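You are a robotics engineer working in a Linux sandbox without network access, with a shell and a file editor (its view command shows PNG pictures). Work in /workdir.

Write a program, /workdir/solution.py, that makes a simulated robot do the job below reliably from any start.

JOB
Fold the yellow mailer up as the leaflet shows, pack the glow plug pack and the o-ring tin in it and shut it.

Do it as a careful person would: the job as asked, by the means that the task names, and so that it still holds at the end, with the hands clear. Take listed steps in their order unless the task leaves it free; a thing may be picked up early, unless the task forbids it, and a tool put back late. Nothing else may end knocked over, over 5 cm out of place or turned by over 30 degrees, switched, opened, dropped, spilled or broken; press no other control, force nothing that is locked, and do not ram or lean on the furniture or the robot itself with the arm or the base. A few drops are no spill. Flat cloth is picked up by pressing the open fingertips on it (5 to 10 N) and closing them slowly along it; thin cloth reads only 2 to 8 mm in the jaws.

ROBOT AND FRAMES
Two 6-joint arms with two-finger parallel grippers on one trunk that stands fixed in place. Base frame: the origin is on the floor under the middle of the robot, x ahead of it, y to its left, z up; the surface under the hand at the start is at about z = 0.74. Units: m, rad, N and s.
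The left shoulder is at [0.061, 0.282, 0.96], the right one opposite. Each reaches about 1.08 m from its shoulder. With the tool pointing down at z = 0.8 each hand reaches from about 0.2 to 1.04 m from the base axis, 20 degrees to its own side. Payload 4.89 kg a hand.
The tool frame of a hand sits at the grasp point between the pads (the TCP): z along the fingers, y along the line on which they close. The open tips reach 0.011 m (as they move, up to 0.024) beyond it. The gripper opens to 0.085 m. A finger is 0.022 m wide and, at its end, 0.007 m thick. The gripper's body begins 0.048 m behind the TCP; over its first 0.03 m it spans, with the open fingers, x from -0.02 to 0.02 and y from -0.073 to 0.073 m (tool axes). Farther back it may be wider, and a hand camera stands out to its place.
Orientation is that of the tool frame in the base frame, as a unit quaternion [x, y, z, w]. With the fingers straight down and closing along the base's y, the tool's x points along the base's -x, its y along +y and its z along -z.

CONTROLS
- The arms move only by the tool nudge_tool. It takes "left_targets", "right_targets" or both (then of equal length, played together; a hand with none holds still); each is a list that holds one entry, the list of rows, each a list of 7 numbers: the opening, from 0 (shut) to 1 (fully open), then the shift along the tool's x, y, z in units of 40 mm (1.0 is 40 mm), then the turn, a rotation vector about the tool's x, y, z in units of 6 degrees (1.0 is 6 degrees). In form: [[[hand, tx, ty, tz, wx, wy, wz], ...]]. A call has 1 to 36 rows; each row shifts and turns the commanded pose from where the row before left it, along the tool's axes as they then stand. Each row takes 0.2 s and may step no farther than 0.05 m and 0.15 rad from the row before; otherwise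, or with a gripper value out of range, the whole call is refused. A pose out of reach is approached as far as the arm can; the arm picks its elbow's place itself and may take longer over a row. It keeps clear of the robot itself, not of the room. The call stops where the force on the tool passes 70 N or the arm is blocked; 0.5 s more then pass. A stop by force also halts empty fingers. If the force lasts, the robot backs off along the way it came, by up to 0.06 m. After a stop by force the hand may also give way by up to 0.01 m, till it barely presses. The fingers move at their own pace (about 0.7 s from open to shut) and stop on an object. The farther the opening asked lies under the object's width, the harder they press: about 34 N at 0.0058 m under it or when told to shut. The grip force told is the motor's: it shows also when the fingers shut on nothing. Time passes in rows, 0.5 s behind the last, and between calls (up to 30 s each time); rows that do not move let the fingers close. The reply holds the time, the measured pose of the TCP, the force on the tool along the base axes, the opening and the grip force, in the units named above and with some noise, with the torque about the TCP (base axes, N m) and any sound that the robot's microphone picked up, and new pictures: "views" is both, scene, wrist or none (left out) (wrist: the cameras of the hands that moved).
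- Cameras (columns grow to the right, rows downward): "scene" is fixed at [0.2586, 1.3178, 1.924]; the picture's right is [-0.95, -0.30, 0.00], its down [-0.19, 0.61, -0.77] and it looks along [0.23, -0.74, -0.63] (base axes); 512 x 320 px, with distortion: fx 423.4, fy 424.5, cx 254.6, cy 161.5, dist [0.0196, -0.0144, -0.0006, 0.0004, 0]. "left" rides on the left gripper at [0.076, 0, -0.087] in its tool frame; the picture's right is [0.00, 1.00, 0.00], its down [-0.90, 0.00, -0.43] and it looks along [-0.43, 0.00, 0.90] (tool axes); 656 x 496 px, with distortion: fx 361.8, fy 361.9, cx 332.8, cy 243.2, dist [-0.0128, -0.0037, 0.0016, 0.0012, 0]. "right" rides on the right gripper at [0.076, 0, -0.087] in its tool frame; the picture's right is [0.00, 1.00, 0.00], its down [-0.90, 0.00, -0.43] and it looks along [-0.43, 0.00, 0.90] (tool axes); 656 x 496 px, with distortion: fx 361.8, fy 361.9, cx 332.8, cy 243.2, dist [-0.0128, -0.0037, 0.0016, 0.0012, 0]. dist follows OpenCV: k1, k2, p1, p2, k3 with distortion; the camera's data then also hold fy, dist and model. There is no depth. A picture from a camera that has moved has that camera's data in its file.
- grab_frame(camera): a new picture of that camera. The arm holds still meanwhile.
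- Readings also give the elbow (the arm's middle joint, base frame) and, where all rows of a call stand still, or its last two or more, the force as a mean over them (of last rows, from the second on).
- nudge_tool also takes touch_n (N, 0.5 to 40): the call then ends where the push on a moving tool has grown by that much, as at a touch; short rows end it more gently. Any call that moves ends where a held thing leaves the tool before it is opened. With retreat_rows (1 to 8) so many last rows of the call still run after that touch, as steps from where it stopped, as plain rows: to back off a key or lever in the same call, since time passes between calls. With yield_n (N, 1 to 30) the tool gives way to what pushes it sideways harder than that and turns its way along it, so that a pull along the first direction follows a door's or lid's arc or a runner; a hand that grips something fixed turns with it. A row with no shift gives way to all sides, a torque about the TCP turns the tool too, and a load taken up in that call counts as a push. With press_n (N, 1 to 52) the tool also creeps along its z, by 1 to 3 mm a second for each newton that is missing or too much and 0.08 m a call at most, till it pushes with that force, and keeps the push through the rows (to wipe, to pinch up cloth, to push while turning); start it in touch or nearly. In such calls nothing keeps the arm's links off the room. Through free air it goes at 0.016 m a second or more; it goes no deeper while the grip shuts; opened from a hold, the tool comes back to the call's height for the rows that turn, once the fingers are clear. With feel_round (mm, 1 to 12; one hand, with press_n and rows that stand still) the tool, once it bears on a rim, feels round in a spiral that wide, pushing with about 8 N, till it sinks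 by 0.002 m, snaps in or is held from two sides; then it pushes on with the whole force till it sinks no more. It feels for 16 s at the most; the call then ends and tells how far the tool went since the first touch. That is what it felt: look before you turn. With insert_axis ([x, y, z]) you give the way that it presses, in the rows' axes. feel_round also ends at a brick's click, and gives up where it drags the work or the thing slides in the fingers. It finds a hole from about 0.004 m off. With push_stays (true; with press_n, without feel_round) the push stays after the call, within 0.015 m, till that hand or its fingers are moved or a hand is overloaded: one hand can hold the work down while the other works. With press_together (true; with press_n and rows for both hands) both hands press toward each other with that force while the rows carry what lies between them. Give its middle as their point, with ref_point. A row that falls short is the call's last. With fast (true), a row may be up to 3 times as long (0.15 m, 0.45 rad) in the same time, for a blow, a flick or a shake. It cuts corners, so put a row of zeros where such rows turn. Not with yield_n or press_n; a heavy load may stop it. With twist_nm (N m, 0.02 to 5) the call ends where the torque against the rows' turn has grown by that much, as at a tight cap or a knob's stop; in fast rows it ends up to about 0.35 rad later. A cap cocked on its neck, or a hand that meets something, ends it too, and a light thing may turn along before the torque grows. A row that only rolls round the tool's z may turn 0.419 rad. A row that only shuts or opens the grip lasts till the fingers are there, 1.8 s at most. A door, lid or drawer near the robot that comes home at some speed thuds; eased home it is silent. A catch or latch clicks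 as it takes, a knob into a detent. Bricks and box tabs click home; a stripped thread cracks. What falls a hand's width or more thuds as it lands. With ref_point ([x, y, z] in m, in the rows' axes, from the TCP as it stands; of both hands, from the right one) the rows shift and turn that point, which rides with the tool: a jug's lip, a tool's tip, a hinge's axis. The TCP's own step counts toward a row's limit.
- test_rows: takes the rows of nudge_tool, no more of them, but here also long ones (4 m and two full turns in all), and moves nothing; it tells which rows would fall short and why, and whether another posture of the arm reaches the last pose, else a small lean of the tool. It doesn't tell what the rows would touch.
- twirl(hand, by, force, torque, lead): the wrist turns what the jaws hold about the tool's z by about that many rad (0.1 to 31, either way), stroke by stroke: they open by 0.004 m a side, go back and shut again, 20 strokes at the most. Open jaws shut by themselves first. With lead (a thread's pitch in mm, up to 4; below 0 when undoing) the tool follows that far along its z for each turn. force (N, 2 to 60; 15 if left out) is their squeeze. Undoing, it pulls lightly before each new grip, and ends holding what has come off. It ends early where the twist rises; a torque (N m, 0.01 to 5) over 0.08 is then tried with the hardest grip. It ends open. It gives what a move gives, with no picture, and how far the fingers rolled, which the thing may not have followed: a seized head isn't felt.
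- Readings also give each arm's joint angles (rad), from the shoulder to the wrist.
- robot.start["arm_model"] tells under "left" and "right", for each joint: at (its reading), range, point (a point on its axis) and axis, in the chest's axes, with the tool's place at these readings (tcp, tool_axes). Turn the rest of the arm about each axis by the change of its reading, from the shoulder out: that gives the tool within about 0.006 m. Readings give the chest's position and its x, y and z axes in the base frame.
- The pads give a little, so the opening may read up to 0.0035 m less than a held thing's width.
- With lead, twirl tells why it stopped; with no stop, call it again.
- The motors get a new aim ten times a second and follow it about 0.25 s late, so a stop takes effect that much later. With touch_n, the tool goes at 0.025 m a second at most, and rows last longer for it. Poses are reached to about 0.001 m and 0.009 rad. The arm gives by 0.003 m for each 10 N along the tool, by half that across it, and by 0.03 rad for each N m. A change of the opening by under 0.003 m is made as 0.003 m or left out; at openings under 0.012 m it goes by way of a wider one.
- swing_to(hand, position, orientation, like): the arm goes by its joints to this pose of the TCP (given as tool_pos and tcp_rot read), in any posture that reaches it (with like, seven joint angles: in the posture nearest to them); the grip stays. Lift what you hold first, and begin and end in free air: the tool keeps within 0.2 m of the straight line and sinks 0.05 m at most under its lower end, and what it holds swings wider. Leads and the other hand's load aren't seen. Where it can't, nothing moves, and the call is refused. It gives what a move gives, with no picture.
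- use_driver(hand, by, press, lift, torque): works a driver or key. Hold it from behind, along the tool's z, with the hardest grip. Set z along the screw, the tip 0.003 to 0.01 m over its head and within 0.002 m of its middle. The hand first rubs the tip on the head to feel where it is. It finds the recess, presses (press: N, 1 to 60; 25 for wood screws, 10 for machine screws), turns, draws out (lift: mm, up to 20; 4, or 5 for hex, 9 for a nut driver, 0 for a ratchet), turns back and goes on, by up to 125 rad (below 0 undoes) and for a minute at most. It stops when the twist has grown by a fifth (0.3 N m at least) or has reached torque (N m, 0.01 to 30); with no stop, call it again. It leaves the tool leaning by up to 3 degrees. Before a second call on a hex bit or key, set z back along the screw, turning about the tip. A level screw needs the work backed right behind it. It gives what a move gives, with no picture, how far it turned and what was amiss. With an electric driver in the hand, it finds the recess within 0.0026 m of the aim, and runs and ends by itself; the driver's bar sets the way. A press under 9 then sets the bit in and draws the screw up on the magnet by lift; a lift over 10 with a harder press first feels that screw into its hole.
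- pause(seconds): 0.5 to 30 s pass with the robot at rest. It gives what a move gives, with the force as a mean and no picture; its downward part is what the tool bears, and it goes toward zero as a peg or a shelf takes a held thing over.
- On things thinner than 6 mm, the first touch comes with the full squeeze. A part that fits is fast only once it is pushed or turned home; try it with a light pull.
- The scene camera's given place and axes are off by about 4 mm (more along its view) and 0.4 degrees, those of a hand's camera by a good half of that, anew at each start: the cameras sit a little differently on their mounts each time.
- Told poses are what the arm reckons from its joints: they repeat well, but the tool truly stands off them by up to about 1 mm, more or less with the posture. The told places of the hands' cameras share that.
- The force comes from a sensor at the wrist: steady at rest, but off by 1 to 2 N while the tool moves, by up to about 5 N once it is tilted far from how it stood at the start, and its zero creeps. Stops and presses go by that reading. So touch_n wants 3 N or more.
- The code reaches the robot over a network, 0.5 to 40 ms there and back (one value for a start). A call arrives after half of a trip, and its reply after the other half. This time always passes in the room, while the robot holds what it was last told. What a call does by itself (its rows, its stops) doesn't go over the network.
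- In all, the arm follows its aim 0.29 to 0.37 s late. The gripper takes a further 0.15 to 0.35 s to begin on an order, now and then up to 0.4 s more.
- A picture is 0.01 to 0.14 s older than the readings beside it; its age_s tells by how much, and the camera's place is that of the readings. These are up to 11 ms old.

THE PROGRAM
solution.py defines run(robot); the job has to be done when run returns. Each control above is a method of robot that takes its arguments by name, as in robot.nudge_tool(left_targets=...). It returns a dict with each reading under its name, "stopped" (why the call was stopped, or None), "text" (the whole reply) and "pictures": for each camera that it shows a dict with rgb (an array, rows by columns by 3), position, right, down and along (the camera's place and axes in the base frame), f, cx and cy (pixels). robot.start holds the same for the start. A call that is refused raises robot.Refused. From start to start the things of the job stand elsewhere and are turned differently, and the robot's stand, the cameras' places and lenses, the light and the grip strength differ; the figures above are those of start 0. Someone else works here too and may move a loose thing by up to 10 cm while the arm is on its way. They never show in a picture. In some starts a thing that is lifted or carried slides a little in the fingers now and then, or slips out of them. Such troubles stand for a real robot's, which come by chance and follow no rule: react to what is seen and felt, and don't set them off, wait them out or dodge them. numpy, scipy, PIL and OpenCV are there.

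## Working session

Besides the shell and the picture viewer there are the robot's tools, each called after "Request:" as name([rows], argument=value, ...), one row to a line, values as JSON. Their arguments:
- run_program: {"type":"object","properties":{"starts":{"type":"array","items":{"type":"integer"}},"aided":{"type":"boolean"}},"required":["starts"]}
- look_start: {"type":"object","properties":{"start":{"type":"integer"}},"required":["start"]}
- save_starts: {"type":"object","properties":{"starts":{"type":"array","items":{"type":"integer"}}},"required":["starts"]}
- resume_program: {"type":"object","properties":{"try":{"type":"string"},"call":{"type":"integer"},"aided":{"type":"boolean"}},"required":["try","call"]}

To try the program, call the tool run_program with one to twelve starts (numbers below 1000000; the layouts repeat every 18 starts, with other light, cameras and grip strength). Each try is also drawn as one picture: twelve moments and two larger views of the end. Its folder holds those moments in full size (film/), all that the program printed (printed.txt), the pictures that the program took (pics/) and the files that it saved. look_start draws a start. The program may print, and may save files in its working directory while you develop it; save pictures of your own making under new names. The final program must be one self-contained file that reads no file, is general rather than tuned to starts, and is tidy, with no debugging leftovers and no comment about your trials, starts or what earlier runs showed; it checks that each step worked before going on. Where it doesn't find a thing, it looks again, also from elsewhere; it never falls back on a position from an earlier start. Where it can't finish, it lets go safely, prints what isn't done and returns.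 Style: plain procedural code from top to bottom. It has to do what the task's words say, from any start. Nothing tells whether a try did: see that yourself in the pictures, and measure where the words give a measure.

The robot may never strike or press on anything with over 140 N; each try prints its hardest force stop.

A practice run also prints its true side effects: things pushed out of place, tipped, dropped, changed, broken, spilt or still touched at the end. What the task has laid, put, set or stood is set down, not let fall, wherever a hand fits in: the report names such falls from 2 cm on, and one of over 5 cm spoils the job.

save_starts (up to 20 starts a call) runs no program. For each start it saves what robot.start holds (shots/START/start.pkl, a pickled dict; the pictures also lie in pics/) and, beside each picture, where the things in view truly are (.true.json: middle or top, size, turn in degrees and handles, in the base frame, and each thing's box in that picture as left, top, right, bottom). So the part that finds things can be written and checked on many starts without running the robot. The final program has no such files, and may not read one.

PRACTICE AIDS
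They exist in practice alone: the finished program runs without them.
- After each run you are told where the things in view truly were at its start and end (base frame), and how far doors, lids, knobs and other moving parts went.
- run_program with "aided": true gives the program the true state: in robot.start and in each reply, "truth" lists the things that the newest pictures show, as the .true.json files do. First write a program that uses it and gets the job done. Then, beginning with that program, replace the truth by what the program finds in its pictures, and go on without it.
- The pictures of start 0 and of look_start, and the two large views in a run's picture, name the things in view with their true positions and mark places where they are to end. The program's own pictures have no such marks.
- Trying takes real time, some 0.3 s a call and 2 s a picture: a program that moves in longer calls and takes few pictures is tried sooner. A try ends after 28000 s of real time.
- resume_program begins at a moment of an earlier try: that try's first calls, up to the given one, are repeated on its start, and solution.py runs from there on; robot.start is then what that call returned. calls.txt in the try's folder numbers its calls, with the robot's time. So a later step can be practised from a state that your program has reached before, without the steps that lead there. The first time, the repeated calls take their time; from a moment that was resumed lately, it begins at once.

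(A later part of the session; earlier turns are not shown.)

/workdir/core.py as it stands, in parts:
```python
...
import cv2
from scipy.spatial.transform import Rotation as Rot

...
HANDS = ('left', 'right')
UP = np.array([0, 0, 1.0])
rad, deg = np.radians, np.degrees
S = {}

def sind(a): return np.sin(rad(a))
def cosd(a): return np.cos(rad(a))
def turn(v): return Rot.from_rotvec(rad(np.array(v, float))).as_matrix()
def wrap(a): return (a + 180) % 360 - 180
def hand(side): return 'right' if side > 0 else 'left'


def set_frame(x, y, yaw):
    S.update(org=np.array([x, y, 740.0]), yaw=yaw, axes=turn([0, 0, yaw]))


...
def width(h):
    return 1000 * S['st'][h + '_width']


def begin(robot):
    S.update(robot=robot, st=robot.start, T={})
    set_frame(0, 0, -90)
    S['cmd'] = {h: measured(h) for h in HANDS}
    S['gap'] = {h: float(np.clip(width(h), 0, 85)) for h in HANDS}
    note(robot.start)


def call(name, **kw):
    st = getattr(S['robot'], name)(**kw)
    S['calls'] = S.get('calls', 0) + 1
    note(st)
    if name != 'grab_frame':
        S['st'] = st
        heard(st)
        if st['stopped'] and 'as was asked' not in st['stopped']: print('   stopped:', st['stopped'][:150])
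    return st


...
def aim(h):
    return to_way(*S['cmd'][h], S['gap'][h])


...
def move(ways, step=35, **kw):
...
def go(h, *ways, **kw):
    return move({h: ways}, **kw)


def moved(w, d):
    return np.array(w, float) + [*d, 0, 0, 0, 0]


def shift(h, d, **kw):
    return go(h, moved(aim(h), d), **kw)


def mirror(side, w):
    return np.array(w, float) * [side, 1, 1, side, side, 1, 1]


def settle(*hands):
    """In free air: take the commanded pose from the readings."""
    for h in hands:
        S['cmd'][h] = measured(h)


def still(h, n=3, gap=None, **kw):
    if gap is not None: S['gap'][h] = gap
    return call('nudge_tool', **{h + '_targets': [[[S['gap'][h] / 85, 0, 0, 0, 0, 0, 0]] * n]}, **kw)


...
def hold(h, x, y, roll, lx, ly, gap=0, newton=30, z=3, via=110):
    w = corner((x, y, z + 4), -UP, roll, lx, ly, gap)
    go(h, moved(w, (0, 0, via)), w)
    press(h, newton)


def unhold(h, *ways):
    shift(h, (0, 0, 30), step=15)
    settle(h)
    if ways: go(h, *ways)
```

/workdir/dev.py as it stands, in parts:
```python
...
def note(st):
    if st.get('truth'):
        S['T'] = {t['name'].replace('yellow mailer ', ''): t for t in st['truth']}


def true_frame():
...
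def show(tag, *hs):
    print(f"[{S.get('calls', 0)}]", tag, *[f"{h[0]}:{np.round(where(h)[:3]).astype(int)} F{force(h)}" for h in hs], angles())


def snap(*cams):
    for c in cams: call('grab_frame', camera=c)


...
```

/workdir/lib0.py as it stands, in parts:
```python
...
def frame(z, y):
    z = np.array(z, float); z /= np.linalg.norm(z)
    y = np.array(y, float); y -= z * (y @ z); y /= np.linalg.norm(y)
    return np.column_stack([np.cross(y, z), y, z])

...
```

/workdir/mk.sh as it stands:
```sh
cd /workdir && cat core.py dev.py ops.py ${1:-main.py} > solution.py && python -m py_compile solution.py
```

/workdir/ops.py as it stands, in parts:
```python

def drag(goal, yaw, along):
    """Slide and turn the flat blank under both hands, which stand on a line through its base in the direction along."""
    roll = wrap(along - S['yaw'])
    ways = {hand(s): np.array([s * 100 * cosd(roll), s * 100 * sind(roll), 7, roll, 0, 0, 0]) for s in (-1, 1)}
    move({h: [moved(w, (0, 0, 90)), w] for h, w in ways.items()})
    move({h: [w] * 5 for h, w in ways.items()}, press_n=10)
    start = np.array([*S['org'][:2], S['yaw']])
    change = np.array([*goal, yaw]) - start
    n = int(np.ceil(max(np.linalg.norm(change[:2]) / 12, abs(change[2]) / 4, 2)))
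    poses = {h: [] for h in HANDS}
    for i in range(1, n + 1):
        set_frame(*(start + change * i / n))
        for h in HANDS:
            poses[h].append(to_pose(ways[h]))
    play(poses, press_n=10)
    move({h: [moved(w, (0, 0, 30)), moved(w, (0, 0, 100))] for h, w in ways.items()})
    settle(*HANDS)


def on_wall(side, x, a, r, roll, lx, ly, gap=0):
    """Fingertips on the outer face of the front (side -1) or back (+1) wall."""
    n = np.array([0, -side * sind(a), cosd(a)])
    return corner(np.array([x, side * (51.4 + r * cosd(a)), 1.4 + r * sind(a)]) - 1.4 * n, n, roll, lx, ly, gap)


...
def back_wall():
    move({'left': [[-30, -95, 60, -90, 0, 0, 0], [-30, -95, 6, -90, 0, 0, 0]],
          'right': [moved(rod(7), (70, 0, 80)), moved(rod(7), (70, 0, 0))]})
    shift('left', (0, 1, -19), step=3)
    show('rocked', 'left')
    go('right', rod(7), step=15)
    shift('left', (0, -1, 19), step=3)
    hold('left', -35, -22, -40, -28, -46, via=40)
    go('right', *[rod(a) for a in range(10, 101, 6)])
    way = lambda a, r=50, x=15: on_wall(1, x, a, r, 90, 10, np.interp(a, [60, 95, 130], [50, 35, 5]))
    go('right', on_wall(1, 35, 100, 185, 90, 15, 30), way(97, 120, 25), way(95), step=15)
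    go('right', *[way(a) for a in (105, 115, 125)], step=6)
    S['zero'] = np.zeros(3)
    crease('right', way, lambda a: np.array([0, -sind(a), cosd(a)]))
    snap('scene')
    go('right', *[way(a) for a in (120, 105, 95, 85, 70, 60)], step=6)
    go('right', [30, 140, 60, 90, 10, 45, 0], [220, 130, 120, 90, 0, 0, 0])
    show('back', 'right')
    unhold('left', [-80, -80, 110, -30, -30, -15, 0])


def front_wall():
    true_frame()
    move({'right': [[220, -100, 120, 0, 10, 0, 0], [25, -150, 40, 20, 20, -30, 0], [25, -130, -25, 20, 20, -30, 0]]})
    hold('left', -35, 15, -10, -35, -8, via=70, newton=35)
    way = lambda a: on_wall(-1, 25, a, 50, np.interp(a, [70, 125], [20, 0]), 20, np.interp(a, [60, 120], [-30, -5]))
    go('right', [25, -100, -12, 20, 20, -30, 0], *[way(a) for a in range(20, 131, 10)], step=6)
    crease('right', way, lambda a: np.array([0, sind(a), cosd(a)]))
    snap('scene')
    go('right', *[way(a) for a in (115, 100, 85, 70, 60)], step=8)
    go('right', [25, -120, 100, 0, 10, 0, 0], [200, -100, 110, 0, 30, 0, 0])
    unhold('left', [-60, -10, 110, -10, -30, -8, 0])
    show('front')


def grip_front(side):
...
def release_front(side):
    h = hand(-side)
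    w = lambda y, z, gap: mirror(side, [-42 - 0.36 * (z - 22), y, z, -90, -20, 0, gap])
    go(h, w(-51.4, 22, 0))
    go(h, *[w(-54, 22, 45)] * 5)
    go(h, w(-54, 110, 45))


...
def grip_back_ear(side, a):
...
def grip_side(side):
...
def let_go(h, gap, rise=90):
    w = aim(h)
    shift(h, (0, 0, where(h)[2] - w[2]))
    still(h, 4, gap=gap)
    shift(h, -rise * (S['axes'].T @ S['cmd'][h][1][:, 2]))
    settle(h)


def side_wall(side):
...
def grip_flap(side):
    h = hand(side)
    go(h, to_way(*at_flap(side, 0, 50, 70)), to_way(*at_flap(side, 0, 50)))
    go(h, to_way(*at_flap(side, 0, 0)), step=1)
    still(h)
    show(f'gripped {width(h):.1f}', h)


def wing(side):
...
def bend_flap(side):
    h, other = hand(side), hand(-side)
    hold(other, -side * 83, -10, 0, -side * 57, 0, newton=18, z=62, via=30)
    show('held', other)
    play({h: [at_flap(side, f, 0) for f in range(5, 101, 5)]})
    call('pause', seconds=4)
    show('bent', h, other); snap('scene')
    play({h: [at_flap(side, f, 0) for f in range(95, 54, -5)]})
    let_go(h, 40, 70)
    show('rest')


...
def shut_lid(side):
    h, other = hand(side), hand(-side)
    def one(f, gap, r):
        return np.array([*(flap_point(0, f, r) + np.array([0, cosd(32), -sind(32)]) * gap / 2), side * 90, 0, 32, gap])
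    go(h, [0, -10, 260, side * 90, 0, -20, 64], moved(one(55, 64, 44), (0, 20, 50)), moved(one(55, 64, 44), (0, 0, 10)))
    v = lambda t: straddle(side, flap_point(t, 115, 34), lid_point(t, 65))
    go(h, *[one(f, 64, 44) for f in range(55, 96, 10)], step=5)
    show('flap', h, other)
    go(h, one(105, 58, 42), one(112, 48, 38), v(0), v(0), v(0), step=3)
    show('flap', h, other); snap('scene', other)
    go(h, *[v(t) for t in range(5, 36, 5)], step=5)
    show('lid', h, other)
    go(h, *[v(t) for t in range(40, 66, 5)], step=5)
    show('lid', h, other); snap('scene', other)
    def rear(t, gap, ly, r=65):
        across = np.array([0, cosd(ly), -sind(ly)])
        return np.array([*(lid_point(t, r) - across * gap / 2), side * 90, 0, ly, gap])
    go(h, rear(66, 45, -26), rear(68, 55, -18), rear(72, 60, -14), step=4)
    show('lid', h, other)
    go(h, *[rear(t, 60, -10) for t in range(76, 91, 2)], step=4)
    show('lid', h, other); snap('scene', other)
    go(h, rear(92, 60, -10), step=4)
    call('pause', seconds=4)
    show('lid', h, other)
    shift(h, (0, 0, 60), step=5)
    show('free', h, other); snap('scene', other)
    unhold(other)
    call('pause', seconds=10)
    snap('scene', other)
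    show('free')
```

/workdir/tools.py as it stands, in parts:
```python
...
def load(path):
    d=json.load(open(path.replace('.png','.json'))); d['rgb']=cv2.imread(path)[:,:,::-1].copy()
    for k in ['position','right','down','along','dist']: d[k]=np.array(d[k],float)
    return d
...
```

View /workdir/tmp/a.png

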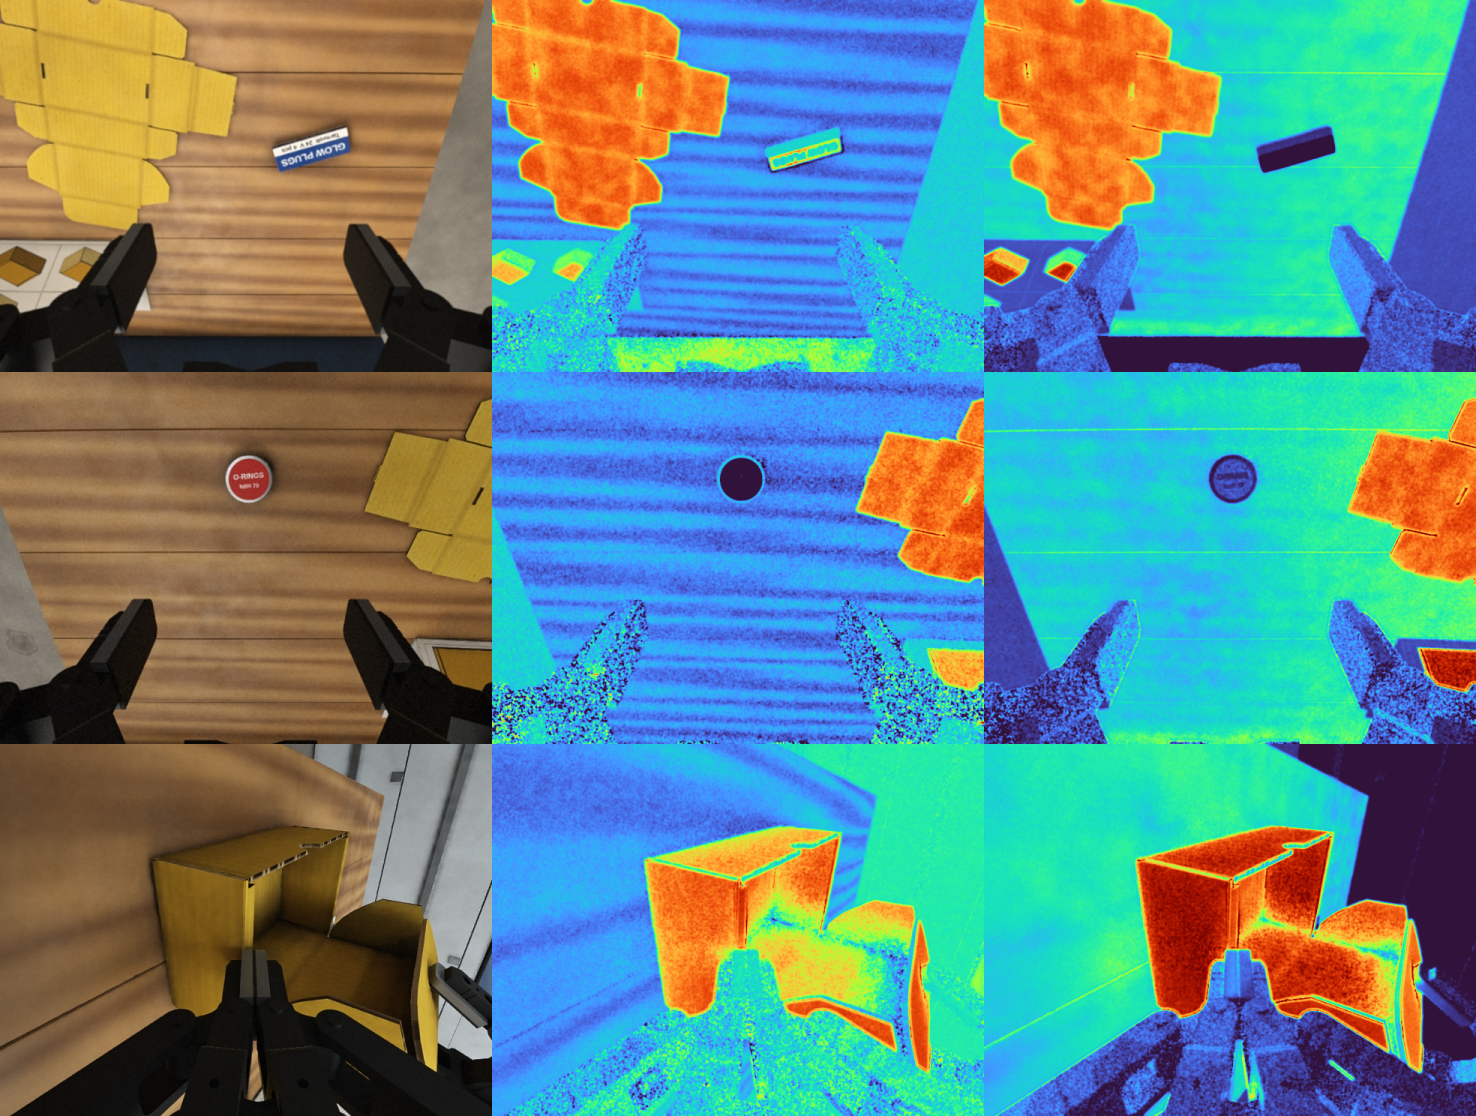

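```bash
cd /workdir && cat > see.py <<'EOF'


# ---- pictures

def prepare(h, pic):
    """A picture with its camera in mm and its colour classes."""
    rgb = cv2.GaussianBlur(pic['rgb'].astype(np.float32), (0, 0), 0.7)
    log = np.log(rgb + 2)
    warm, bright = log[..., 0] - log[..., 1], log[..., 1] - log[..., 2]
    yellow = np.minimum(bright - 1.3 * np.maximum(warm, 0), 1.0) * np.clip(rgb[..., 1] / 20, 0, 1)
    clear = np.ones(yellow.shape, np.uint8)
    fingers = np.array(FINGERS) * pic['f'] + [pic['cx'], pic['cy']]
    cv2.fillPoly(clear, [fingers.astype(np.int32)], 0)
    card = yellow > 0.55
    return dict(hand=h, rgb=rgb, yellow=yellow, clear=clear, card=card,
                wood=~card & (warm + bright > 0.45) & (warm > 0.08) & (bright > 0.2) & (warm < 0.7),
                red=(warm > 0.65) & (bright < 0.35) & (rgb[..., 0] > 45),
                blue=(warm < -0.2) & (bright < -0.25) & (rgb[..., 2] > 45),
                at=1000 * np.array(pic['position']), axes=np.array([pic['right'], pic['down'], pic['along']], float).T,
                lens=(pic['f'], pic.get('fy', pic['f']), pic['cx'], pic['cy'], *pic.get('dist', [0] * 5)))


FINGERS = [(-0.11, 0.04), (0.11, 0.04), (0.19, 0.25), (0.34, 0.25), (1.0, 0.62), (1.0, 1.0), (-1.0, 1.0), (-1.0, 0.68), (-0.34, 0.25), (-0.19, 0.25)]


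def take(*hands):
    return [prepare(h, call('grab_frame', camera=h)['pictures'][h]) for h in hands]


def camera(shot, est):
    off = np.array([est[shot['hand'], i] for i in range(6)])
    return shot['at'] + shot['axes'] @ off[:3], shot['axes'] @ turn(off[3:])


def project(shot, est, points):
    at, axes = camera(shot, est)
    q = (points - at) @ axes
    depth = np.maximum(q[..., 2], 1)
    x, y = np.clip(q[..., 0] / depth, -2, 2), np.clip(q[..., 1] / depth, -2, 2)
    fx, fy, cx, cy, k1, k2, p1, p2, k3 = shot['lens']
    r2 = x * x + y * y
    bend = 1 + r2 * (k1 + r2 * (k2 + r2 * k3))
    return np.stack([fx * (x * bend + 2 * p1 * x * y + p2 * (r2 + 2 * x * x)) + cx,
                     fy * (y * bend + p1 * (r2 + 2 * y * y) + 2 * p2 * x * y) + cy], -1)


def sample(layer, pixels):
    pixels = pixels.astype(np.float32)
    return cv2.remap(layer.astype(np.float32), pixels[..., 0], pixels[..., 1], cv2.INTER_LINEAR)


CELL = 2.5
GRID = np.stack(np.meshgrid(np.arange(250, 1250, CELL), np.arange(-750, 750, CELL), indexing='ij'), -1)


def from_above(shot, height, *names):
    """Layers of a picture laid onto a level plane over the table, one value for each cell of GRID."""
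    pixels = project(shot, S['est'], np.dstack([GRID, np.full(GRID.shape[:2], S['est']['z'] + height)]))
    return [sample(shot[name], pixels) for name in names]


def to_cells(points):
    return np.round((np.asarray(points)[..., 1::-1] - GRID[0, 0, ::-1]) / CELL).astype(np.int32)


def disc(radius):
    n = 2 * int(radius / CELL) + 1
    return cv2.getStructuringElement(cv2.MORPH_ELLIPSE, (n, n))


def table_maps(shots):
    """Shares of the pictures that show card and bare wood in each cell, and where anything was seen."""
    card, wood, seen = np.zeros((3, *GRID.shape[:2]), np.float32)
    for shot in shots:
        c, w, clear = from_above(shot, 0, 'card', 'wood', 'clear')
        card, wood, seen = card + c * clear, wood + w * clear, seen + clear
    return card / np.maximum(seen, 0.5), wood / np.maximum(seen, 0.5), seen > 0.9


def find_edge(card, wood, seen):
    """The table's front edge as x at y = 0 and its slope, or None."""
    top = cv2.morphologyEx((card + wood > 0.5).astype(np.uint8), cv2.MORPH_OPEN, disc(12))
    count, labels, stats, _ = cv2.connectedComponentsWithStats(top)
    if count < 2:
        return None
    first = np.argmax(labels == 1 + np.argmax(stats[1:, cv2.CC_STAT_AREA]), 0)
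    column = np.arange(len(first))
    good = (first > 4) & seen[first - 4, column] & (wood[np.minimum(first + 3, len(wood) - 1), column] > 0.5)
    x, y = GRID[first[good], column[good]].T
    if len(x) < 80:
        return None
    slope, offset = siegelslopes(x - CELL / 2, y)
    return (offset, slope) if np.sum(np.abs(x - offset - slope * y) < 5) > 60 else None


def find_blank(card, seen):
    """The rough pose of the flat blank, or None."""
    evidence = cv2.resize((2 * card - 1) * seen, None, fx=0.5, fy=0.5, interpolation=cv2.INTER_AREA).astype(np.float32)
    half = int(280 / (2 * CELL))
    evidence = cv2.copyMakeBorder(evidence, half, half, half, half, cv2.BORDER_CONSTANT)
    best = (0.45, None)
    for yaw in range(-180, 180, 4):
        shape = np.zeros((2 * half + 1, 2 * half + 1), np.uint8)
        for _, _, _, outline in PANELS.values():
            cells = (np.array(outline) @ turn([0, 0, yaw])[:2, :2].T)[:, ::-1] / (2 * CELL) + half
            cv2.fillPoly(shape, [np.round(cells).astype(np.int32)], 1)
        pattern = 2.0 * shape - cv2.dilate(shape, disc(8))
        _, score, _, (column, row) = cv2.minMaxLoc(cv2.matchTemplate(evidence, pattern.astype(np.float32), cv2.TM_CCORR))
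        if score / np.abs(pattern).sum() > best[0]:
            x, y = GRID[2 * row, 2 * column] + CELL / 2
            best = (score / np.abs(pattern).sum(), dict(x=x, y=y, yaw=yaw))
    return best[1]


ITEMS = {'glow plug pack': ('blue', 118, 42), 'o-ring tin': ('red', 54, 54)}


def find_item(name, shots, top=17):
    """Middle (x, y) and direction of the long side of an item whose top is that high over the table, or None."""
    colour, length, breadth = ITEMS[name]
    best = (22, None)
    for shot in shots:
        tint, card, wood = [layer > 0.5 for layer in from_above(shot, top, colour, 'card', 'wood')]
        tint = cv2.morphologyEx(tint.astype(np.uint8), cv2.MORPH_OPEN, np.ones((2, 2)))
        body = cv2.dilate(tint, disc(20 if colour == 'blue' else 8)) & ~card & ~wood
        body = cv2.morphologyEx(cv2.morphologyEx(body, cv2.MORPH_CLOSE, disc(3)), cv2.MORPH_OPEN, disc(6))
        for contour in cv2.findContours(body, cv2.RETR_EXTERNAL, cv2.CHAIN_APPROX_NONE)[0]:
            corners = cv2.boxPoints(cv2.minAreaRect(contour))[:, ::-1] * CELL + GRID[0, 0]
            short, long = sorted((corners[1] - corners[0], corners[2] - corners[1]), key=np.linalg.norm)
            misfit = abs(np.linalg.norm(long) + CELL - length) + abs(np.linalg.norm(short) + CELL - breadth)
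            if misfit < best[0]:
                best = (misfit, np.array([*corners.mean(0), deg(np.arctan2(long[1], long[0]))]))
    return best[1]


# ---- the model of the mailer

def make_panels():
    """For each panel: its parent, a point on its crease and the crease's direction, and its outline in the flat blank."""
    def both_halves(half):
        return half + [(-x, y) for x, y in half[::-1]]
    panels = {'base': (None, (0, 0), (1, 0), both_halves([(83.3, -51.4), (83.3, 51.4)])),
              'front': ('base', (0, -51.4), (-1, 0), both_halves([(0.1, -100), (7.4, -103), (10.5, -110.5), (80, -110.5), (80, -51.4)])),
              'back': ('base', (0, 51.4), (1, 0), both_halves([(80, 51.4), (80, 110.8)])),
              'lid': ('back', (0, 110.8), (1, 0), both_halves([(72, 110.8), (72, 210)])),
              'flap': ('lid', (0, 210), (1, 0), both_halves([(67.5, 210), (67.5, 245), (65, 254), (58.5, 260.5), (49.5, 263)]))}
    ear = [(80, 54.5), (127.5, 54.5), (127.5, 92.5), (103, 107), (80, 108.5)]
    for side in (-1, 1):
        for name, parent, x, outline in (
                ('front ear', 'front', 80, [(x, -y) for x, y in ear]),
                ('back ear', 'back', 80, ear),
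                ('wing', 'lid', 72, [(72, 113), (80, 113), (92, 119), (103, 131), (119, 156), (121, 187), (72, 204)]),
                ('wall', 'base', 83.3, [(83.3, -52.8), (142.3, -52.8), (142.3, 52.8), (83.3, 52.8)]),
                ('top', ('wall', side), 142.3, [(142.3, -48.5), (149.2, -48.5), (149.2, 48.5), (142.3, 48.5)]),
                ('inner', ('top', side), 149.2, [(149.2, -48.5), (206.5, -45.5), (206.5, 45.5), (149.2, 48.5)])):
            panels[name, side] = (parent, (side * x, 0), (0, -side), [(side * x, y) for x, y in outline])
    return panels


PANELS = make_panels()


def first_estimate():
    est = dict.fromkeys([*PANELS, *((h, i) for h in HANDS for i in range(6)), 'x', 'y', 'yaw', 'blur'], 0.0)
    est['z'] = TABLE
    return est


def placed(est):
    """Turn and shift that take each panel from the flat blank to its place in the base frame."""
    places = {}
    for name, (parent, point, direction, _) in PANELS.items():
        if parent is None:
            places[name] = turn([0, 0, est['yaw']]), np.array([est['x'], est['y'], est['z'] + 1.4])
        else:
            R, p = places[parent]
            fold, point = turn(np.array([*direction, 0]) * est[name]), np.array([*point, 0])
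            places[name] = R @ fold, p + R @ (point - fold @ point)
    return places


def facing(shot, est):
    """For each panel: 1.4 or -1.4, the height of the face that the camera sees."""
    return {name: 1.4 * np.sign((shot['at'] - p) @ R[:, 2]) for name, (R, p) in placed(est).items()}


def silhouette(shot, est):
    mask = np.zeros(shot['card'].shape, np.uint8)
    faces = facing(shot, est)
    for name, (R, p) in placed(est).items():
        corners = np.array([(x, y, faces[name]) for x, y in PANELS[name][3]]) @ R.T + p
        cv2.fillPoly(mask, [np.round(16 * project(shot, est, corners)).astype(np.int32)], 1, shift=4)
    return cv2.morphologyEx(mask, cv2.MORPH_CLOSE, np.ones((3, 3)))


def rim_points(outline):
    """Points every few mm along an outline, and the way out of it at each."""
    outline = np.array(outline, float)
    sense = np.sign(cv2.contourArea(outline.astype(np.float32), True))
    points, ways = [], []
    for a, b in zip(outline, np.roll(outline, -1, 0)):
        length = np.linalg.norm(b - a)
        for t in np.arange(4, length - 3, 5) / length:
            points.append([*(a + t * (b - a)), 0])
            ways.append([*(sense * np.array([b[1] - a[1], a[0] - b[0]]) / length), 0])
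    return np.array(points), np.array(ways)


RIMS = {name: rim_points(panel[3]) for name, panel in PANELS.items()}
OWNER = np.concatenate([np.full(len(points), i) for i, (points, _) in enumerate(RIMS.values())])
POINTS, OUTWARD = [np.concatenate(part) for part in zip(*RIMS.values())]


def in_base(places, points, chosen):
    R, p = [np.array(part)[OWNER[chosen]] for part in zip(*places.values())]
    return np.einsum('nij,nj->ni', R, points) + p


def outline_matches(shot, est, span):
    """Rim points on the model's silhouette, each with the nearest place where the yellow ends in the picture."""
    places, everything = placed(est), slice(None)
    points = POINTS + np.array(list(facing(shot, est).values()))[OWNER, None] * UP
    pixel, outer, along = [project(shot, est, in_base(places, points + d, everything)) for d in (0, OUTWARD, np.cross(UP, OUTWARD))]
    normal = (along - pixel)[:, ::-1] * [1, -1]
    normal *= np.sign(np.sum(normal * (outer - pixel), 1))[:, None] / np.maximum(np.linalg.norm(normal, axis=1), 1e-9)[:, None]
    def profile(layer, steps):
        return sample(layer, pixel[:, None] + normal[:, None] * np.array(steps, float)[:, None])
    mask = silhouette(shot, est)
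    on_rim = (profile(mask, (2.5, 4, 6)).max(1) < 0.1) & (profile(mask, (-2, -4)).min(1) > 0.9)
    on_rim &= profile(shot['clear'], (-span - 2, 0, span + 2)).min(1) > 0.9
    steps = np.arange(-span - 2, span + 2.1, 0.5)
    yellow = profile(shot['yellow'], steps)
    fall = yellow[:, :-6] - yellow[:, 6:]
    middle = steps[3:-3]
    peak = np.argmax(fall * (yellow[:, :-6] > 0.5) * (1 - 0.3 * np.abs(middle) / span), 1)
    near = np.clip(fall - 0.5 * fall[np.arange(len(peak)), peak, None], 0, None) * (np.abs(middle - middle[peak, None]) < 2.1)
    offset = (near * middle).sum(1) / np.maximum(near.sum(1), 1e-6)
    chosen = on_rim & (fall[np.arange(len(peak)), peak] > 0.2) & (yellow[np.arange(len(peak)), peak] > 0.5)
    return chosen, points[chosen], normal[chosen], (pixel + normal * offset[:, None])[chosen], on_rim.sum()


def fit(shots, est, spread, spans=(14, 8, 4, 3)):
    """Fit the values named in spread, each held to its old value by that much. Gives them and the share of the outline that agrees."""
    names, sigma = list(spread), np.array(list(spread.values()), float)
    old = np.array([est[name] for name in names])
    values = old.copy()
    for span in spans:
        matches = [outline_matches(shot, {**est, **dict(zip(names, values))}, span) for shot in shots]
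        def misfit(values):
            trial = {**est, **dict(zip(names, values))}
            places = placed(trial)
            return np.concatenate([np.sum((project(shot, trial, in_base(places, points, chosen)) - goal) * normal, 1) + trial['blur']
                                   for shot, (chosen, points, normal, goal, _) in zip(shots, matches)])
        error = misfit(values)
        slopes = np.array([misfit(values + 0.05 * unit) - error for unit in np.eye(len(names))]).T / 0.05
        change = np.zeros(len(names))
        for _ in range(6):
            weight = 0.25 / (1 + ((error + slopes @ change) / (span / 5)) ** 2)
            change = np.linalg.solve(slopes.T * weight @ slopes + np.diag(sigma ** -2), (old - values) / sigma ** 2 - slopes.T * weight @ error)
        values = values + change
    agree = np.sum(np.abs(error + slopes @ change) < 1.6) / max(sum(match[4] for match in matches), 60)
    return {**est, **dict(zip(names, values))}, agree
EOF
sed -i 's/^from scipy.spatial.transform import Rotation as Rot/from scipy.spatial.transform import Rotation as Rot\nfrom scipy.stats import siegelslopes/; s/^S = {}/TABLE = 740.0\nS = {}/' core.py
cat > tmp/off.py <<'EOF'
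import sys,pickle,json,time,glob
exec(open('/workdir/core.py').read()+open('/workdir/see.py').read())
def truth(s):
    T={}
    for c in ('scene','left','right'):
        for t in json.load(open(f'/workdir/shots/{s}/pics/000_{c}.true.json'))['things']: T[t['name']]=t
    return T
def draw(shot,est,span=3,zoom=1):
    im=cv2.resize(np.clip(shot['rgb'][...,::-1]*1.2,0,255).astype(np.uint8),None,fx=zoom,fy=zoom,interpolation=cv2.INTER_CUBIC)
    faces=facing(shot,est)
    for name,(R,p) in placed(est).items():
        c=np.array([(x,y,faces[name]) for x,y in PANELS[name][3]])@R.T+p
        cv2.polylines(im,[np.round(16*((project(shot,est,c)+.5)*zoom-.5)).astype(np.int32)],True,(255,0,0),1,cv2.LINE_AA,4)
    return im
EOF
cat > tmp/s1.py <<'EOF'
exec(open('/workdir/tmp/off.py').read())
for s in range(18):
    st=pickle.load(open(f'/workdir/shots/{s}/start.pkl','rb')); T=truth(s)
    S['est']=first_estimate()
    shots=[prepare(h,st['pictures'][h]) for h in HANDS]
    for sh in shots: sh['clear'][:]=1; sh['clear'][290:]=0
    t0=time.time()
    card,wood,seen=table_maps(shots)
    e=find_edge(card,wood,seen); b=find_blank(card,seen)
    m=T['yellow mailer']; tr=np.array([m['centre'][0]*1000,m['centre'][1]*1000,m['yaw']])
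    out=f"{s} edge {None if e is None else (round(e[0]),round(deg(e[1]),1))}"
    if b:
        est,ag=fit(shots,{**S['est'],**b},dict(x=30,y=30,yaw=10))
        out+=f" coarse {wrap(np.array([b['x'],b['y'],b['yaw']])-tr)} fine {wrap(np.array([est['x'],est['y'],est['yaw']])-tr)} {ag:.2f}"
    for n in ITEMS:
        r=find_item(n,shots)
        out+=f" {n[:4]} {None if r is None else np.array([*(r[:2]-np.array(T[n]['centre'][:2])*1000),wrap(2*(r[2]-T[n]['yaw']))/2*(n[0]=='g')])}"
    print(out,f'{time.time()-t0:.1f}s')
EOF
python tmp/s1.py
```

```text
0 edge None coarse [ 0.2  2.2 -1. ] fine [-1.8  0.5  0.1] 0.67 glow [-2.9  0.5 -0.4] o-ri [-0.8 -0.8  0. ] 0.3s
1 edge None coarse [1.2 3.2 2. ] fine [1.6 6.2 1.1] 0.76 glow [-1.8  1.8 -0.2] o-ri None 0.3s
2 edge (499, np.float64(-0.4)) glow None o-ri [ 0.8  0.5 -0. ] 0.2s
3 edge (450, np.float64(0.1)) coarse [3.2 1.2 0. ] fine [-1.5 -0.6 -0.7] 0.63 glow None o-ri [-0.8  0.5  0. ] 0.3s
4 edge (449, np.float64(0.0)) coarse [ 1.2 -0.8 -1. ] fine [0.1 0.4 0.1] 0.82 glow None o-ri [-0.5  2.  -0. ] 0.3s
5 edge (549, np.float64(0.0)) glow None o-ri [6.6 2.1 0. ] 0.2s
6 edge (501, np.float64(-0.0)) coarse [-0.8 -2.8  0. ] fine [-0.9 -3.7  0.6] 0.54 glow None o-ri [ 3.5 -2.8  0. ] 0.3s
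7 edge None coarse [ 0.2 -5.8  1. ] fine [ 1.2 -1.7 -0.1] 0.79 glow [ 1.  -1.9 -0.5] o-ri [0.8 0.2 0. ] 0.3s
8 edge None coarse [ 3.2  1.2 -1. ] fine [ 2.9 -1.6 -0.4] 0.91 glow None o-ri [2.5 0.  0. ] 0.2s
9 edge None coarse [ 0.2 -0.8  1. ] fine [-1.7 -1.5  0.6] 0.57 glow None o-ri [-0.2 -0.5  0. ] 0.3s
10 edge (586, np.float64(0.0)) glow [-1.9  2.2  0. ] o-ri [10.8  1.5 -0. ] 0.2s
11 edge (501, np.float64(0.0)) coarse [2.2 0.2 0. ] fine [ 1.5 -0.   0.8] 0.59 glow [0.5 0.2 0.1] o-ri [ 0.8 -2.5  0. ] 0.3s
12 edge None coarse [ 6.2  0.2 -2. ] fine [-0.6  2.2  0.4] 0.52 glow [-0.1 -0.8 -0.7] o-ri [ 1.2 -2.5 -0. ] 0.3s
13 edge None coarse [-2.8  0.2  2. ] fine [-3.9 -0.   1.6] 0.46 glow None o-ri [ 1.8 -0.5  0. ] 0.3s
14 edge (496, np.float64(-0.6)) coarse [-1.8  3.2  1. ] fine [-5.4  1.8  1.1] 0.57 glow [-8.1  0.   0.2] o-ri [5.5 2.3 0. ] 0.3s
15 edge (449, np.float64(0.0)) coarse [-2.8 -5.8 -2. ] fine [-3.3 -1.9 -0.1] 0.69 glow None o-ri [-1.4  1.1  0. ] 0.2s
16 edge (444, np.float64(0.0)) coarse [-0.8 -3.8  1. ] fine [-5.9 -1.6  0.2] 0.64 glow None o-ri None 0.3s
17 edge (451, np.float64(-0.0)) coarse [ 2.2 -4.8 -2. ] fine [ 0.9 -0.6 -0.2] 0.74 glow [-0.1 -1.6  0.4] o-ri [1.8 2.8 0. ] 0.3s
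```

```bash
cd /workdir && cp ops.py ops_old.py && python - <<'EOF'
s=open('ops_old.py').read()
a=s.index('def drag('); b=s.index('def on_wall(')
new='''# ---- looking

HOME = [190, -70, 250, 0, 38, -13, 0]
VANTAGE = ([230, 640, 420, 0, 0, 8, 0], [230, 640, 420, 0, 0, -12, 0], [420, 680, 380, 0, -8, 0, 0], [150, 560, 420, 0, 0, 12, 0])


def both(*ways, **kw):
    move({hand(side): [mirror(side, w) for w in ways] for side in (-1, 1)}, **kw)


def search(what, find, least=1):
    """Look over the table from one place after another until find makes something of the pictures."""
    set_frame(0, 0, -90)
    shots = []
    for count, way in enumerate(VANTAGE, 1):
        both(way)
        shots += take(*HANDS)
        found = find(shots) if count >= least else None
        if found is not None:
            keep(what, shots)
            return found, shots
    raise Failed(f'the {what} was not found')


def blank_in(shots):
    card, _, seen = table_maps(shots)
    rough = find_blank(card, seen)
    if rough is None:
        return None
    est, agree = fit(shots, {**S['est'], **rough}, dict(x=30, y=30, yaw=10))
    return est if agree > 0.3 else None


def calibrate():
    """Find how the cameras sit on the hands from the flat blank, seen from six sides."""
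    set_frame(S['est']['x'], S['est']['y'], -90)
    shots = []
    for way in ([130, 60, 260, 85, 5, 0, 0], [190, 40, 260, -85, 25, 0, 0], HOME):
        both(way)
        shots += take(*HANDS)
    keep('calibrate', shots)
    spread = {(h, i): 2 if i < 3 else 0.25 for h in HANDS for i in range(6)}
    S['est'], agree = fit(shots, S['est'], dict(x=30, y=30, yaw=10, z=2, blur=0.5) | spread, spans=(14, 8, 5, 3, 3))
    compare(f'calibrated {agree:.2f}')


# ---- the items

def grasp(name, place):
    """Pick an item up from about that place. Gives the hand that holds it."""
    breadth = ITEMS[name][2]
    for _ in range(6):
        if place is None:
            place, _ = search(name, lambda shots: find_item(name, shots))
        set_frame(0, 0, -90)
        h = hand(-place[1])
        def over(place, z, gap=85):
            roll = 0 if name == 'o-ring tin' else aim(h)[3] + wrap(2 * (place[2] - aim(h)[3])) / 2
            return [-place[1], place[0], z, roll if abs(roll) < 110 else wrap(roll + 180), 0, 0, gap]
        go(h, over(place, max(aim(h)[2], 200)))
        for z in (200, 70, 70, 70):
            go(h, over(place, z))
            shots = take(h); keep(name, shots)
            place, before = find_item(name, shots), place
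            if place is None or z == 70 and np.linalg.norm(place[:2] - before[:2]) < 8:
                break
        if place is not None:
            compare_item(name, place)
            go(h, over(place, 30, breadth + 24), over(place, 7, breadth + 24), step=15)
            go(h, *[over(place, 7, breadth + 5)] * 3, *[over(place, 7, breadth - 3)] * 3)
            print(f'  grip {width(h):.1f}', S['st'][h + '_gripper_force'])
            shift(h, (0, 0, 9), step=3)
            if holding(h):
                return h
        go(h, over([aim(h)[1], -aim(h)[0], aim(h)[3]], aim(h)[2]))
        shift(h, (0, 0, 250 - aim(h)[2]))
        place = None
    raise Failed(f'the {name} could not be picked up')


def holding(h):
    return S['st'][h + '_gripper_force'] > 5


def park(name, place, spot):
    h = grasp(name, place)
    go(h, [-spot[1], spot[0], *aim(h)[2:]], step=25)
    shift(h, (0, 0, -9), step=3)
    still(h, 3, gap=ITEMS[name][2] + 20)
    shift(h, (0, 0, 280))


def clear_table(places, shots):
    """Set the items aside that lie where the blank and the hands will go."""
    _, wood, _ = table_maps(shots)
    busy = (np.abs(GRID[..., 1]) < 300).astype(np.uint8)
    for part in np.linspace(0, 1, 8):
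        est = {**S['est'], 'x': S['est']['x'] + part * (S['edge'] + 125 - S['est']['x']), 'y': (1 - part) * S['est']['y']}
        for name, (R, p) in placed(est).items():
            cv2.fillPoly(busy, [to_cells(np.array(PANELS[name][3]) @ R[:2, :2].T + p[:2])], 1)
    room = CELL * cv2.distanceTransform(1 - busy, cv2.DIST_L2, 5)
    bare = cv2.medianBlur((wood > 0.3).astype(np.uint8), 7)
    for name, place in places.items():
        radius = np.hypot(*ITEMS[name][1:]) / 2
        column, row = to_cells(place)
        if room[row, column] > radius + 5:
            continue
        free = cv2.circle(bare.copy(), (int(column), int(row)), int((radius + 8) / CELL), 1, -1)
        good = (room > radius + 20) & (CELL * cv2.distanceTransform(free, cv2.DIST_L2, 5) > radius + 15)
        good &= (GRID[..., 1] * place[1] > 0) & (GRID[..., 0] < S['edge'] + 330) & (np.linalg.norm(GRID, axis=2) < 960)
        if not good.any():
            raise Failed(f'there is no room to set the {name} aside')
        spot = GRID[good][np.argmin(np.linalg.norm(GRID[good] - place[:2], axis=1))]
        print('  park', name, place, spot)
        park(name, place, spot)
        places[name] = np.array([*spot, place[2]])
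        cv2.circle(bare, tuple(map(int, to_cells(spot))), int(radius / CELL), 0, -1)


def pack(name, place, at, top):
    """Lay an item into the box at this place, where its top will be that high."""
    box = S['org'][0], S['org'][1], S['yaw']
    h = grasp(name, place)
    set_frame(*box)
    side, gap = (1 if h == 'right' else -1), S['gap'][h]
    roll, lean = (0, -4) if name == 'o-ring tin' else (90 if aim(h)[3] > 0 else -90, -7)
    go(h, [side * max(abs(aim(h)[0]), 220), -30, *aim(h)[2:]], [side * 200, -30, 20, roll, 0, 0, gap], [side * 200, -30, 88, roll, 0, lean, gap],
       [at[0], -30, 88, roll, 0, lean, gap], [*at, 85, roll, 0, lean, gap], [*at, top + 15, roll, 0, lean, gap], step=25)
    show('over', h)
    go(h, [*at, top - 10, roll, 0, lean, gap], step=3, touch_n=3)
    show(f'down {holding(h)}', h)
    still(h, 3, gap=gap + 10)
    go(h, [*at, 100, roll, 0, lean, gap + 10], [at[0], -50, 130, roll, 0, lean, gap + 10], [side * 150, -70, 230, roll / 2, side * 15, lean, 0])
    settle(h)
    T = S['T'].get(name)
    if T: print('  lies', S['axes'].T @ (np.array(T['centre']) * 1000 - S['org']), T['yaw'] - S['yaw'], T['tilt'])


# ---- the flat blank

def drag(*poses):
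    """Slide and turn the flat blank through these poses under two hands that press on it."""
    set_frame(0, 0, -90)
    path = np.array([[S['est'][key] for key in ('x', 'y', 'yaw')], *poses], float)
    middle = (path[0, 2] + path[-1, 2]) / 2
    def ways(*poses, z=7):
        return {hand(side): [[-y + side * 88 * cosd(yaw - middle), x + side * 88 * sind(yaw - middle), z, yaw - middle, 0, 0, 0]
                             for x, y, yaw in poses] for side in (-1, 1)}
    move(ways(path[0], z=120))
    move(ways(path[0]))
    move(ways(*[path[0]] * 5), press_n=10)
    steps = [a + (b - a) * part for a, b in zip(path, path[1:])
             for part in np.linspace(0, 1, int(max(np.linalg.norm(b[:2] - a[:2]) / 12, abs(b[2] - a[2]) / 4)) + 3)[1:]]
    move(ways(*steps), press_n=10)
    move({h: [moved(aim(h), (0, 0, 30)), moved(aim(h), (0, 0, 100))] for h in HANDS})
    settle(*HANDS)


def position_blank():
    """Bring the blank square to the table's front edge, with its front wall hanging over."""
    x, y, yaw = S['edge'] + 58, 0, S['square']
    for _ in range(12):
        est = S['est']
        off = wrap(yaw - est['yaw'])
        if abs(off) < 2 and abs(est['x'] - x) < 5 and abs(est['y'] - y) < 15:
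            return
        if abs(off) < 20:
            drag((x, y, est['yaw'] + off))
        else:
            drag((x + 67, y, est['yaw']), (x + 67, y, est['yaw'] + np.clip(off, -70, 70)))
        S['est'], _ = search('mailer', blank_in)
        compare('dragged')
    raise Failed('the blank could not be brought to the edge of the table')


'''
s=s[:a]+new+s[b:]
s=s.replace("shift('left', (0, 1, -19), step=3)","shift('left', (0, 1, -16), step=3)").replace("shift('left', (0, -1, 19), step=3)","shift('left', (0, -1, 16), step=3)")
s=s.replace("def front_wall():\n    true_frame()\n","def front_wall():\n")
s=s.replace("    snap('scene')\n","").replace("; snap('scene', other)","").replace("; snap('scene')","")
s=s.replace("range(5, 101, 5)","range(6, 87, 5)").replace("range(95, 54, -5)","range(80, 49, -5)")
s=s.replace("moved(one(55, 64, 44), (0, 20, 50)), moved(one(55, 64, 44), (0, 0, 10))","moved(one(50, 64, 44), (0, 20, 50)), moved(one(50, 64, 44), (0, 0, 10))").replace("range(55, 96, 10)","range(50, 96, 9)")
a=s.index("    go(h, rear(92, 60, -10), step=4)")
s=s[:a]+'''    go(h, rear(92, 60, -10), step=4)
    call('pause', seconds=4)
    show('lid', h, other)
    shift(h, (0, 0, 60), step=10)
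    unhold(other)
'''
open('ops.py','w').write(s)
d=open('dev.py').read()
d+='''

def keep(tag, shots):
    import pickle
    S['kept'] = S.get('kept', 0) + 1
    small = [dict(hand=s['hand'], pic={**s['pic'], 'rgb': cv2.imencode('.png', s['pic']['rgb'])[1]}) for s in shots]
    pickle.dump(dict(tag=tag, shots=small, truth=S.get('ALL', {}), T=S['T'], est=S['est'], call=S['calls']), open(f"k{S['kept']:02d}_{tag.replace(' ', '_')}.pkl", 'wb'))


def compare(tag):
    m, e = S['T'].get('yellow mailer'), S['est']
    if m: print(f"[{S['calls']}] {tag} {e['x']:.0f} {e['y']:.0f} {e['yaw']:.0f} err", np.array([e['x'] - 1000 * m['centre'][0], e['y'] - 1000 * m['centre'][1], wrap(e['yaw'] - m['yaw']), e['z'] - 740]))


def compare_item(name, place):
    m = S['T'].get(name)
    if m: print(f"[{S['calls']}] {name} err", place[:2] - 1000 * np.array(m['centre'][:2]), end='')


def look(tag):
    both(HOME)
    shots = take(*HANDS)
    true_frame()
    keep(tag, shots)
    show(tag)
'''
d=d.replace("""        S['T'] = {t['name'].replace('yellow mailer ', ''): t for t in st['truth']}""","""        S['T'] = {t['name'].replace('yellow mailer ', ''): t for t in st['truth']}
        S['ALL'] = {**S.get('ALL', {}), **{k: {**v, 'call': S.get('calls', 0)} for k, v in S['T'].items()}}""")
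open('dev.py','w').write(d)
c=open('core.py').read()
c=c.replace("def sind(a)","class Failed(Exception):\n    pass\n\n\ndef sind(a)").replace("S.update(robot=robot, st=robot.start, T={})","S.update(robot=robot, st=robot.start, T={}, est=first_estimate())")
c=c.replace("if st['stopped'] and 'as was asked' not in st['stopped']: print('   stopped:', st['stopped'][:150])","if st['stopped'] and 'as was asked' not in st['stopped']: print('   stopped:', st['stopped'][:90])")
open('core.py','w').write(c)
v=open('see.py').read()
v=v.replace("return dict(hand=h, rgb=rgb,","return dict(hand=h, pic=pic, rgb=rgb,")
open('see.py','w').write(v)
EOF
echo 'cd /workdir && cat core.py see.py dev.py ops.py ${1:-main.py} > solution.py && python -m py_compile solution.py' > mk.sh
cat > main.py <<'EOF'


def run(robot):
    begin(robot)
    (S['edge'], slope), shots = search('edge of the table', lambda shots: find_edge(*table_maps(shots)), least=2)
    S['square'] = -90 - deg(slope)
    S['est'] = blank_in(shots)
    places = {name: find_item(name, shots) for name in ITEMS}
    print('edge', round(S['edge']), round(S['square'], 1), places); compare('found')
    clear_table(places, shots)
    S['est'], _ = search('mailer', blank_in)
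    position_blank()
    calibrate()
    true_frame()
    back_wall()
    look('back')
    front_wall()
    look('front')
    for side in (1, -1):
        grip_front(side)
        ear(side, 1)
        ear(side, -1)
        release_front(side)
        look('ears')
    grip_back_ear(-1, 73)
    side_wall(-1)
    let_go('right', 34)
    look('left wall')
    grip_side(-1)
    side_wall(1)
    shift('left', (0, S['edge'] + 105 - S['org'][0], 0), step=10)
    let_go('left', 36)
    look('right wall')
    pack('glow plug pack', places['glow plug pack'], (0, -10), 20)
    look('pack')
    pack('o-ring tin', places['o-ring tin'], (0, -8), 37)
    look('tin')
    grip_flap(1)
    wing(-1)
    let_go('right', 50, 70)
    look('left wing')
    grip_flap(-1)
    wing(1)
    let_go('left', 50, 70)
    look('right wing')
    grip_flap(-1)
    bend_flap(-1)
    unhold('right')
    look('flap')
    hold('right', 83, -10, 0, 57, 0, newton=18, z=62, via=30)
    shut_lid(-1)
    look('shut')
EOF
sh mk.sh; grep -n "show(" ops.py | wc -l
```

```text
30
```

Request:
run_program(starts=[13], aided=true)

```text
start 13: the program crashed; ended at 68 s after 78 calls; force stops 0; side effects: none; picture: runs/028_start13/film.png
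truly, at the start (base frame, m): yellow mailer middle [0.689, 0.016, 0.741], turned 78.0 degrees; glow plug pack middle [0.737, 0.244, 0.748], turned 162.0 degrees; yellow mailer inside top [0.685, 0.017, 0.743], turned 78.0 degrees; o-ring tin middle [0.652, -0.337, 0.748], turned 94.0 degrees; yellow mailer right lid wing middle [0.55, 0.14, 0.741], turned to 0.0 degrees (shut 90.0, open 0.0); yellow mailer left inner wall middle [0.653, -0.158, 0.741], turned to -0.0 degrees (shut 90.0, open 0.0); yellow mailer right back ear middle [0.631, 0.132, 0.741], turned to 0.0 degrees (shut 90.0, open 0.0); yellow mailer right inner wall middle [0.724, 0.19, 0.741], turned to -0.0 degrees (shut 90.0, open 0.0); yellow mailer left wall top middle [0.66, -0.127, 0.741], turned to -0.0 degrees (shut 90.0, open 0.0); yellow mailer right wall top middle [0.718, 0.159, 0.741], turned to -0.0 degrees (shut 90.0, open 0.0); yellow mailer right outer wall middle [0.711, 0.127, 0.741], turned to -0.0 degrees (shut 90.0, open 0.0); yellow mailer left outer wall middle [0.666, -0.095, 0.741], turned to -0.0 degrees (shut 90.0, open 0.0); yellow mailer lid middle [0.532, 0.048, 0.741], turned to -0.0 degrees (shut 90.0, open 0.0); yellow mailer left front ear middle [0.746, -0.1, 0.741], turned to -0.0 degrees (shut 90.0, open 0.0); yellow mailer back wall middle [0.609, 0.032, 0.741], turned to -0.0 degrees (shut 90.0, open 0.0); yellow mailer tuck flap middle [0.457, 0.063, 0.741], turned to -0.0 degrees (shut 90.0, open 0.0)
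truly, at the end (base frame, m): yellow mailer middle [0.689, 0.016, 0.741], turned 78.0 degrees; glow plug pack middle [0.737, 0.244, 0.748], turned 162.0 degrees; yellow mailer inside top [0.685, 0.017, 0.743], turned 78.0 degrees; o-ring tin middle [0.652, -0.337, 0.748], turned 94.0 degrees; yellow mailer right inner wall middle [0.724, 0.19, 0.741], turned to -0.0 degrees (shut 90.0, open 0.0); yellow mailer right wall top middle [0.718, 0.159, 0.741], turned to -0.0 degrees (shut 90.0, open 0.0); yellow mailer right outer wall middle [0.711, 0.127, 0.741], turned to -0.0 degrees (shut 90.0, open 0.0); yellow mailer right back ear middle [0.631, 0.132, 0.741], turned to 0.0 degrees (shut 90.0, open 0.0); yellow mailer right front ear middle [0.787, 0.1, 0.741], turned to -0.0 degrees (shut 90.0, open 0.0); yellow mailer right lid wing middle [0.55, 0.14, 0.741], turned to 0.0 degrees (shut 90.0, open 0.0); leaflet middle [1.005, 0.125, 0.873], turned -94.0 degrees; yellow mailer back wall middle [0.609, 0.032, 0.741], turned to -0.0 degrees (shut 90.0, open 0.0); yellow mailer front wall middle [0.768, 0.0, 0.741], turned to 0.0 degrees (shut 90.0, open 0.0); yellow mailer lid middle [0.532, 0.048, 0.741], turned to -0.0 degrees (shut 90.0, open 0.0); yellow mailer tuck flap middle [0.457, 0.063, 0.741], turned to -0.0 degrees (shut 90.0, open 0.0); yellow mailer left back ear middle [0.59, -0.068, 0.741], turned to 0.0 degrees (shut 90.0, open 0.0)
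truly, parts that move: yellow mailer right lid wing turns from 90 (shut) to 0 (open) degrees: 0 at the start, 0 to 0 on the way, 0 at the end; yellow mailer left inner wall turns from 90 (shut) to 0 (open) degrees: -0 at the start, -0 to -0 on the way, -0 at the end; yellow mailer right back ear turns from 90 (shut) to 0 (open) degrees: 0 at the start, 0 to 0 on the way, 0 at the end; yellow mailer right inner wall turns from 90 (shut) to 0 (open) degrees: -0 at the start, -0 to -0 on the way, -0 at the end; yellow mailer left wall top turns from 90 (shut) to 0 (open) degrees: -0 at the start, -0 to -0 on the way, -0 at the end; yellow mailer right wall top turns from 90 (shut) to 0 (open) degrees: -0 at the start, -0 to -0 on the way, -0 at the end; yellow mailer right outer wall turns from 90 (shut) to 0 (open) degrees: -0 at the start, -0 to -0 on the way, -0 at the end; yellow mailer left outer wall turns from 90 (shut) to 0 (open) degrees: -0 at the start, -0 to -0 on the way, -0 at the end
edge 449 -89.7 {'glow plug pack': array([730.9, 240.1, 161.6]), 'o-ring tin': array([ 656.2, -336.2,    0. ])}
[6] found 689 14 78 err [-0.1 -1.5  0.5  0. ]
  park glow plug pack [730.9 240.1 161.6] [730.  382.5]
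Traceback (most recent call last):
  File "solution.py", line 950, in run
    clear_table(places, shots)
    ~~~~~~~~~~~^^^^^^^^^^^^^^^
  File "solution.py", line 635, in clear_table
    park(name, place, spot)
    ~~~~^^^^^^^^^^^^^^^^^^^
  File "solution.py", line 606, in park
    h = grasp(name, place)
  File "solution.py", line 598, in grasp
    raise Failed(f'the {name} could not be picked up')
<run_path>.Failed: the glow plug pack could not be picked up
```

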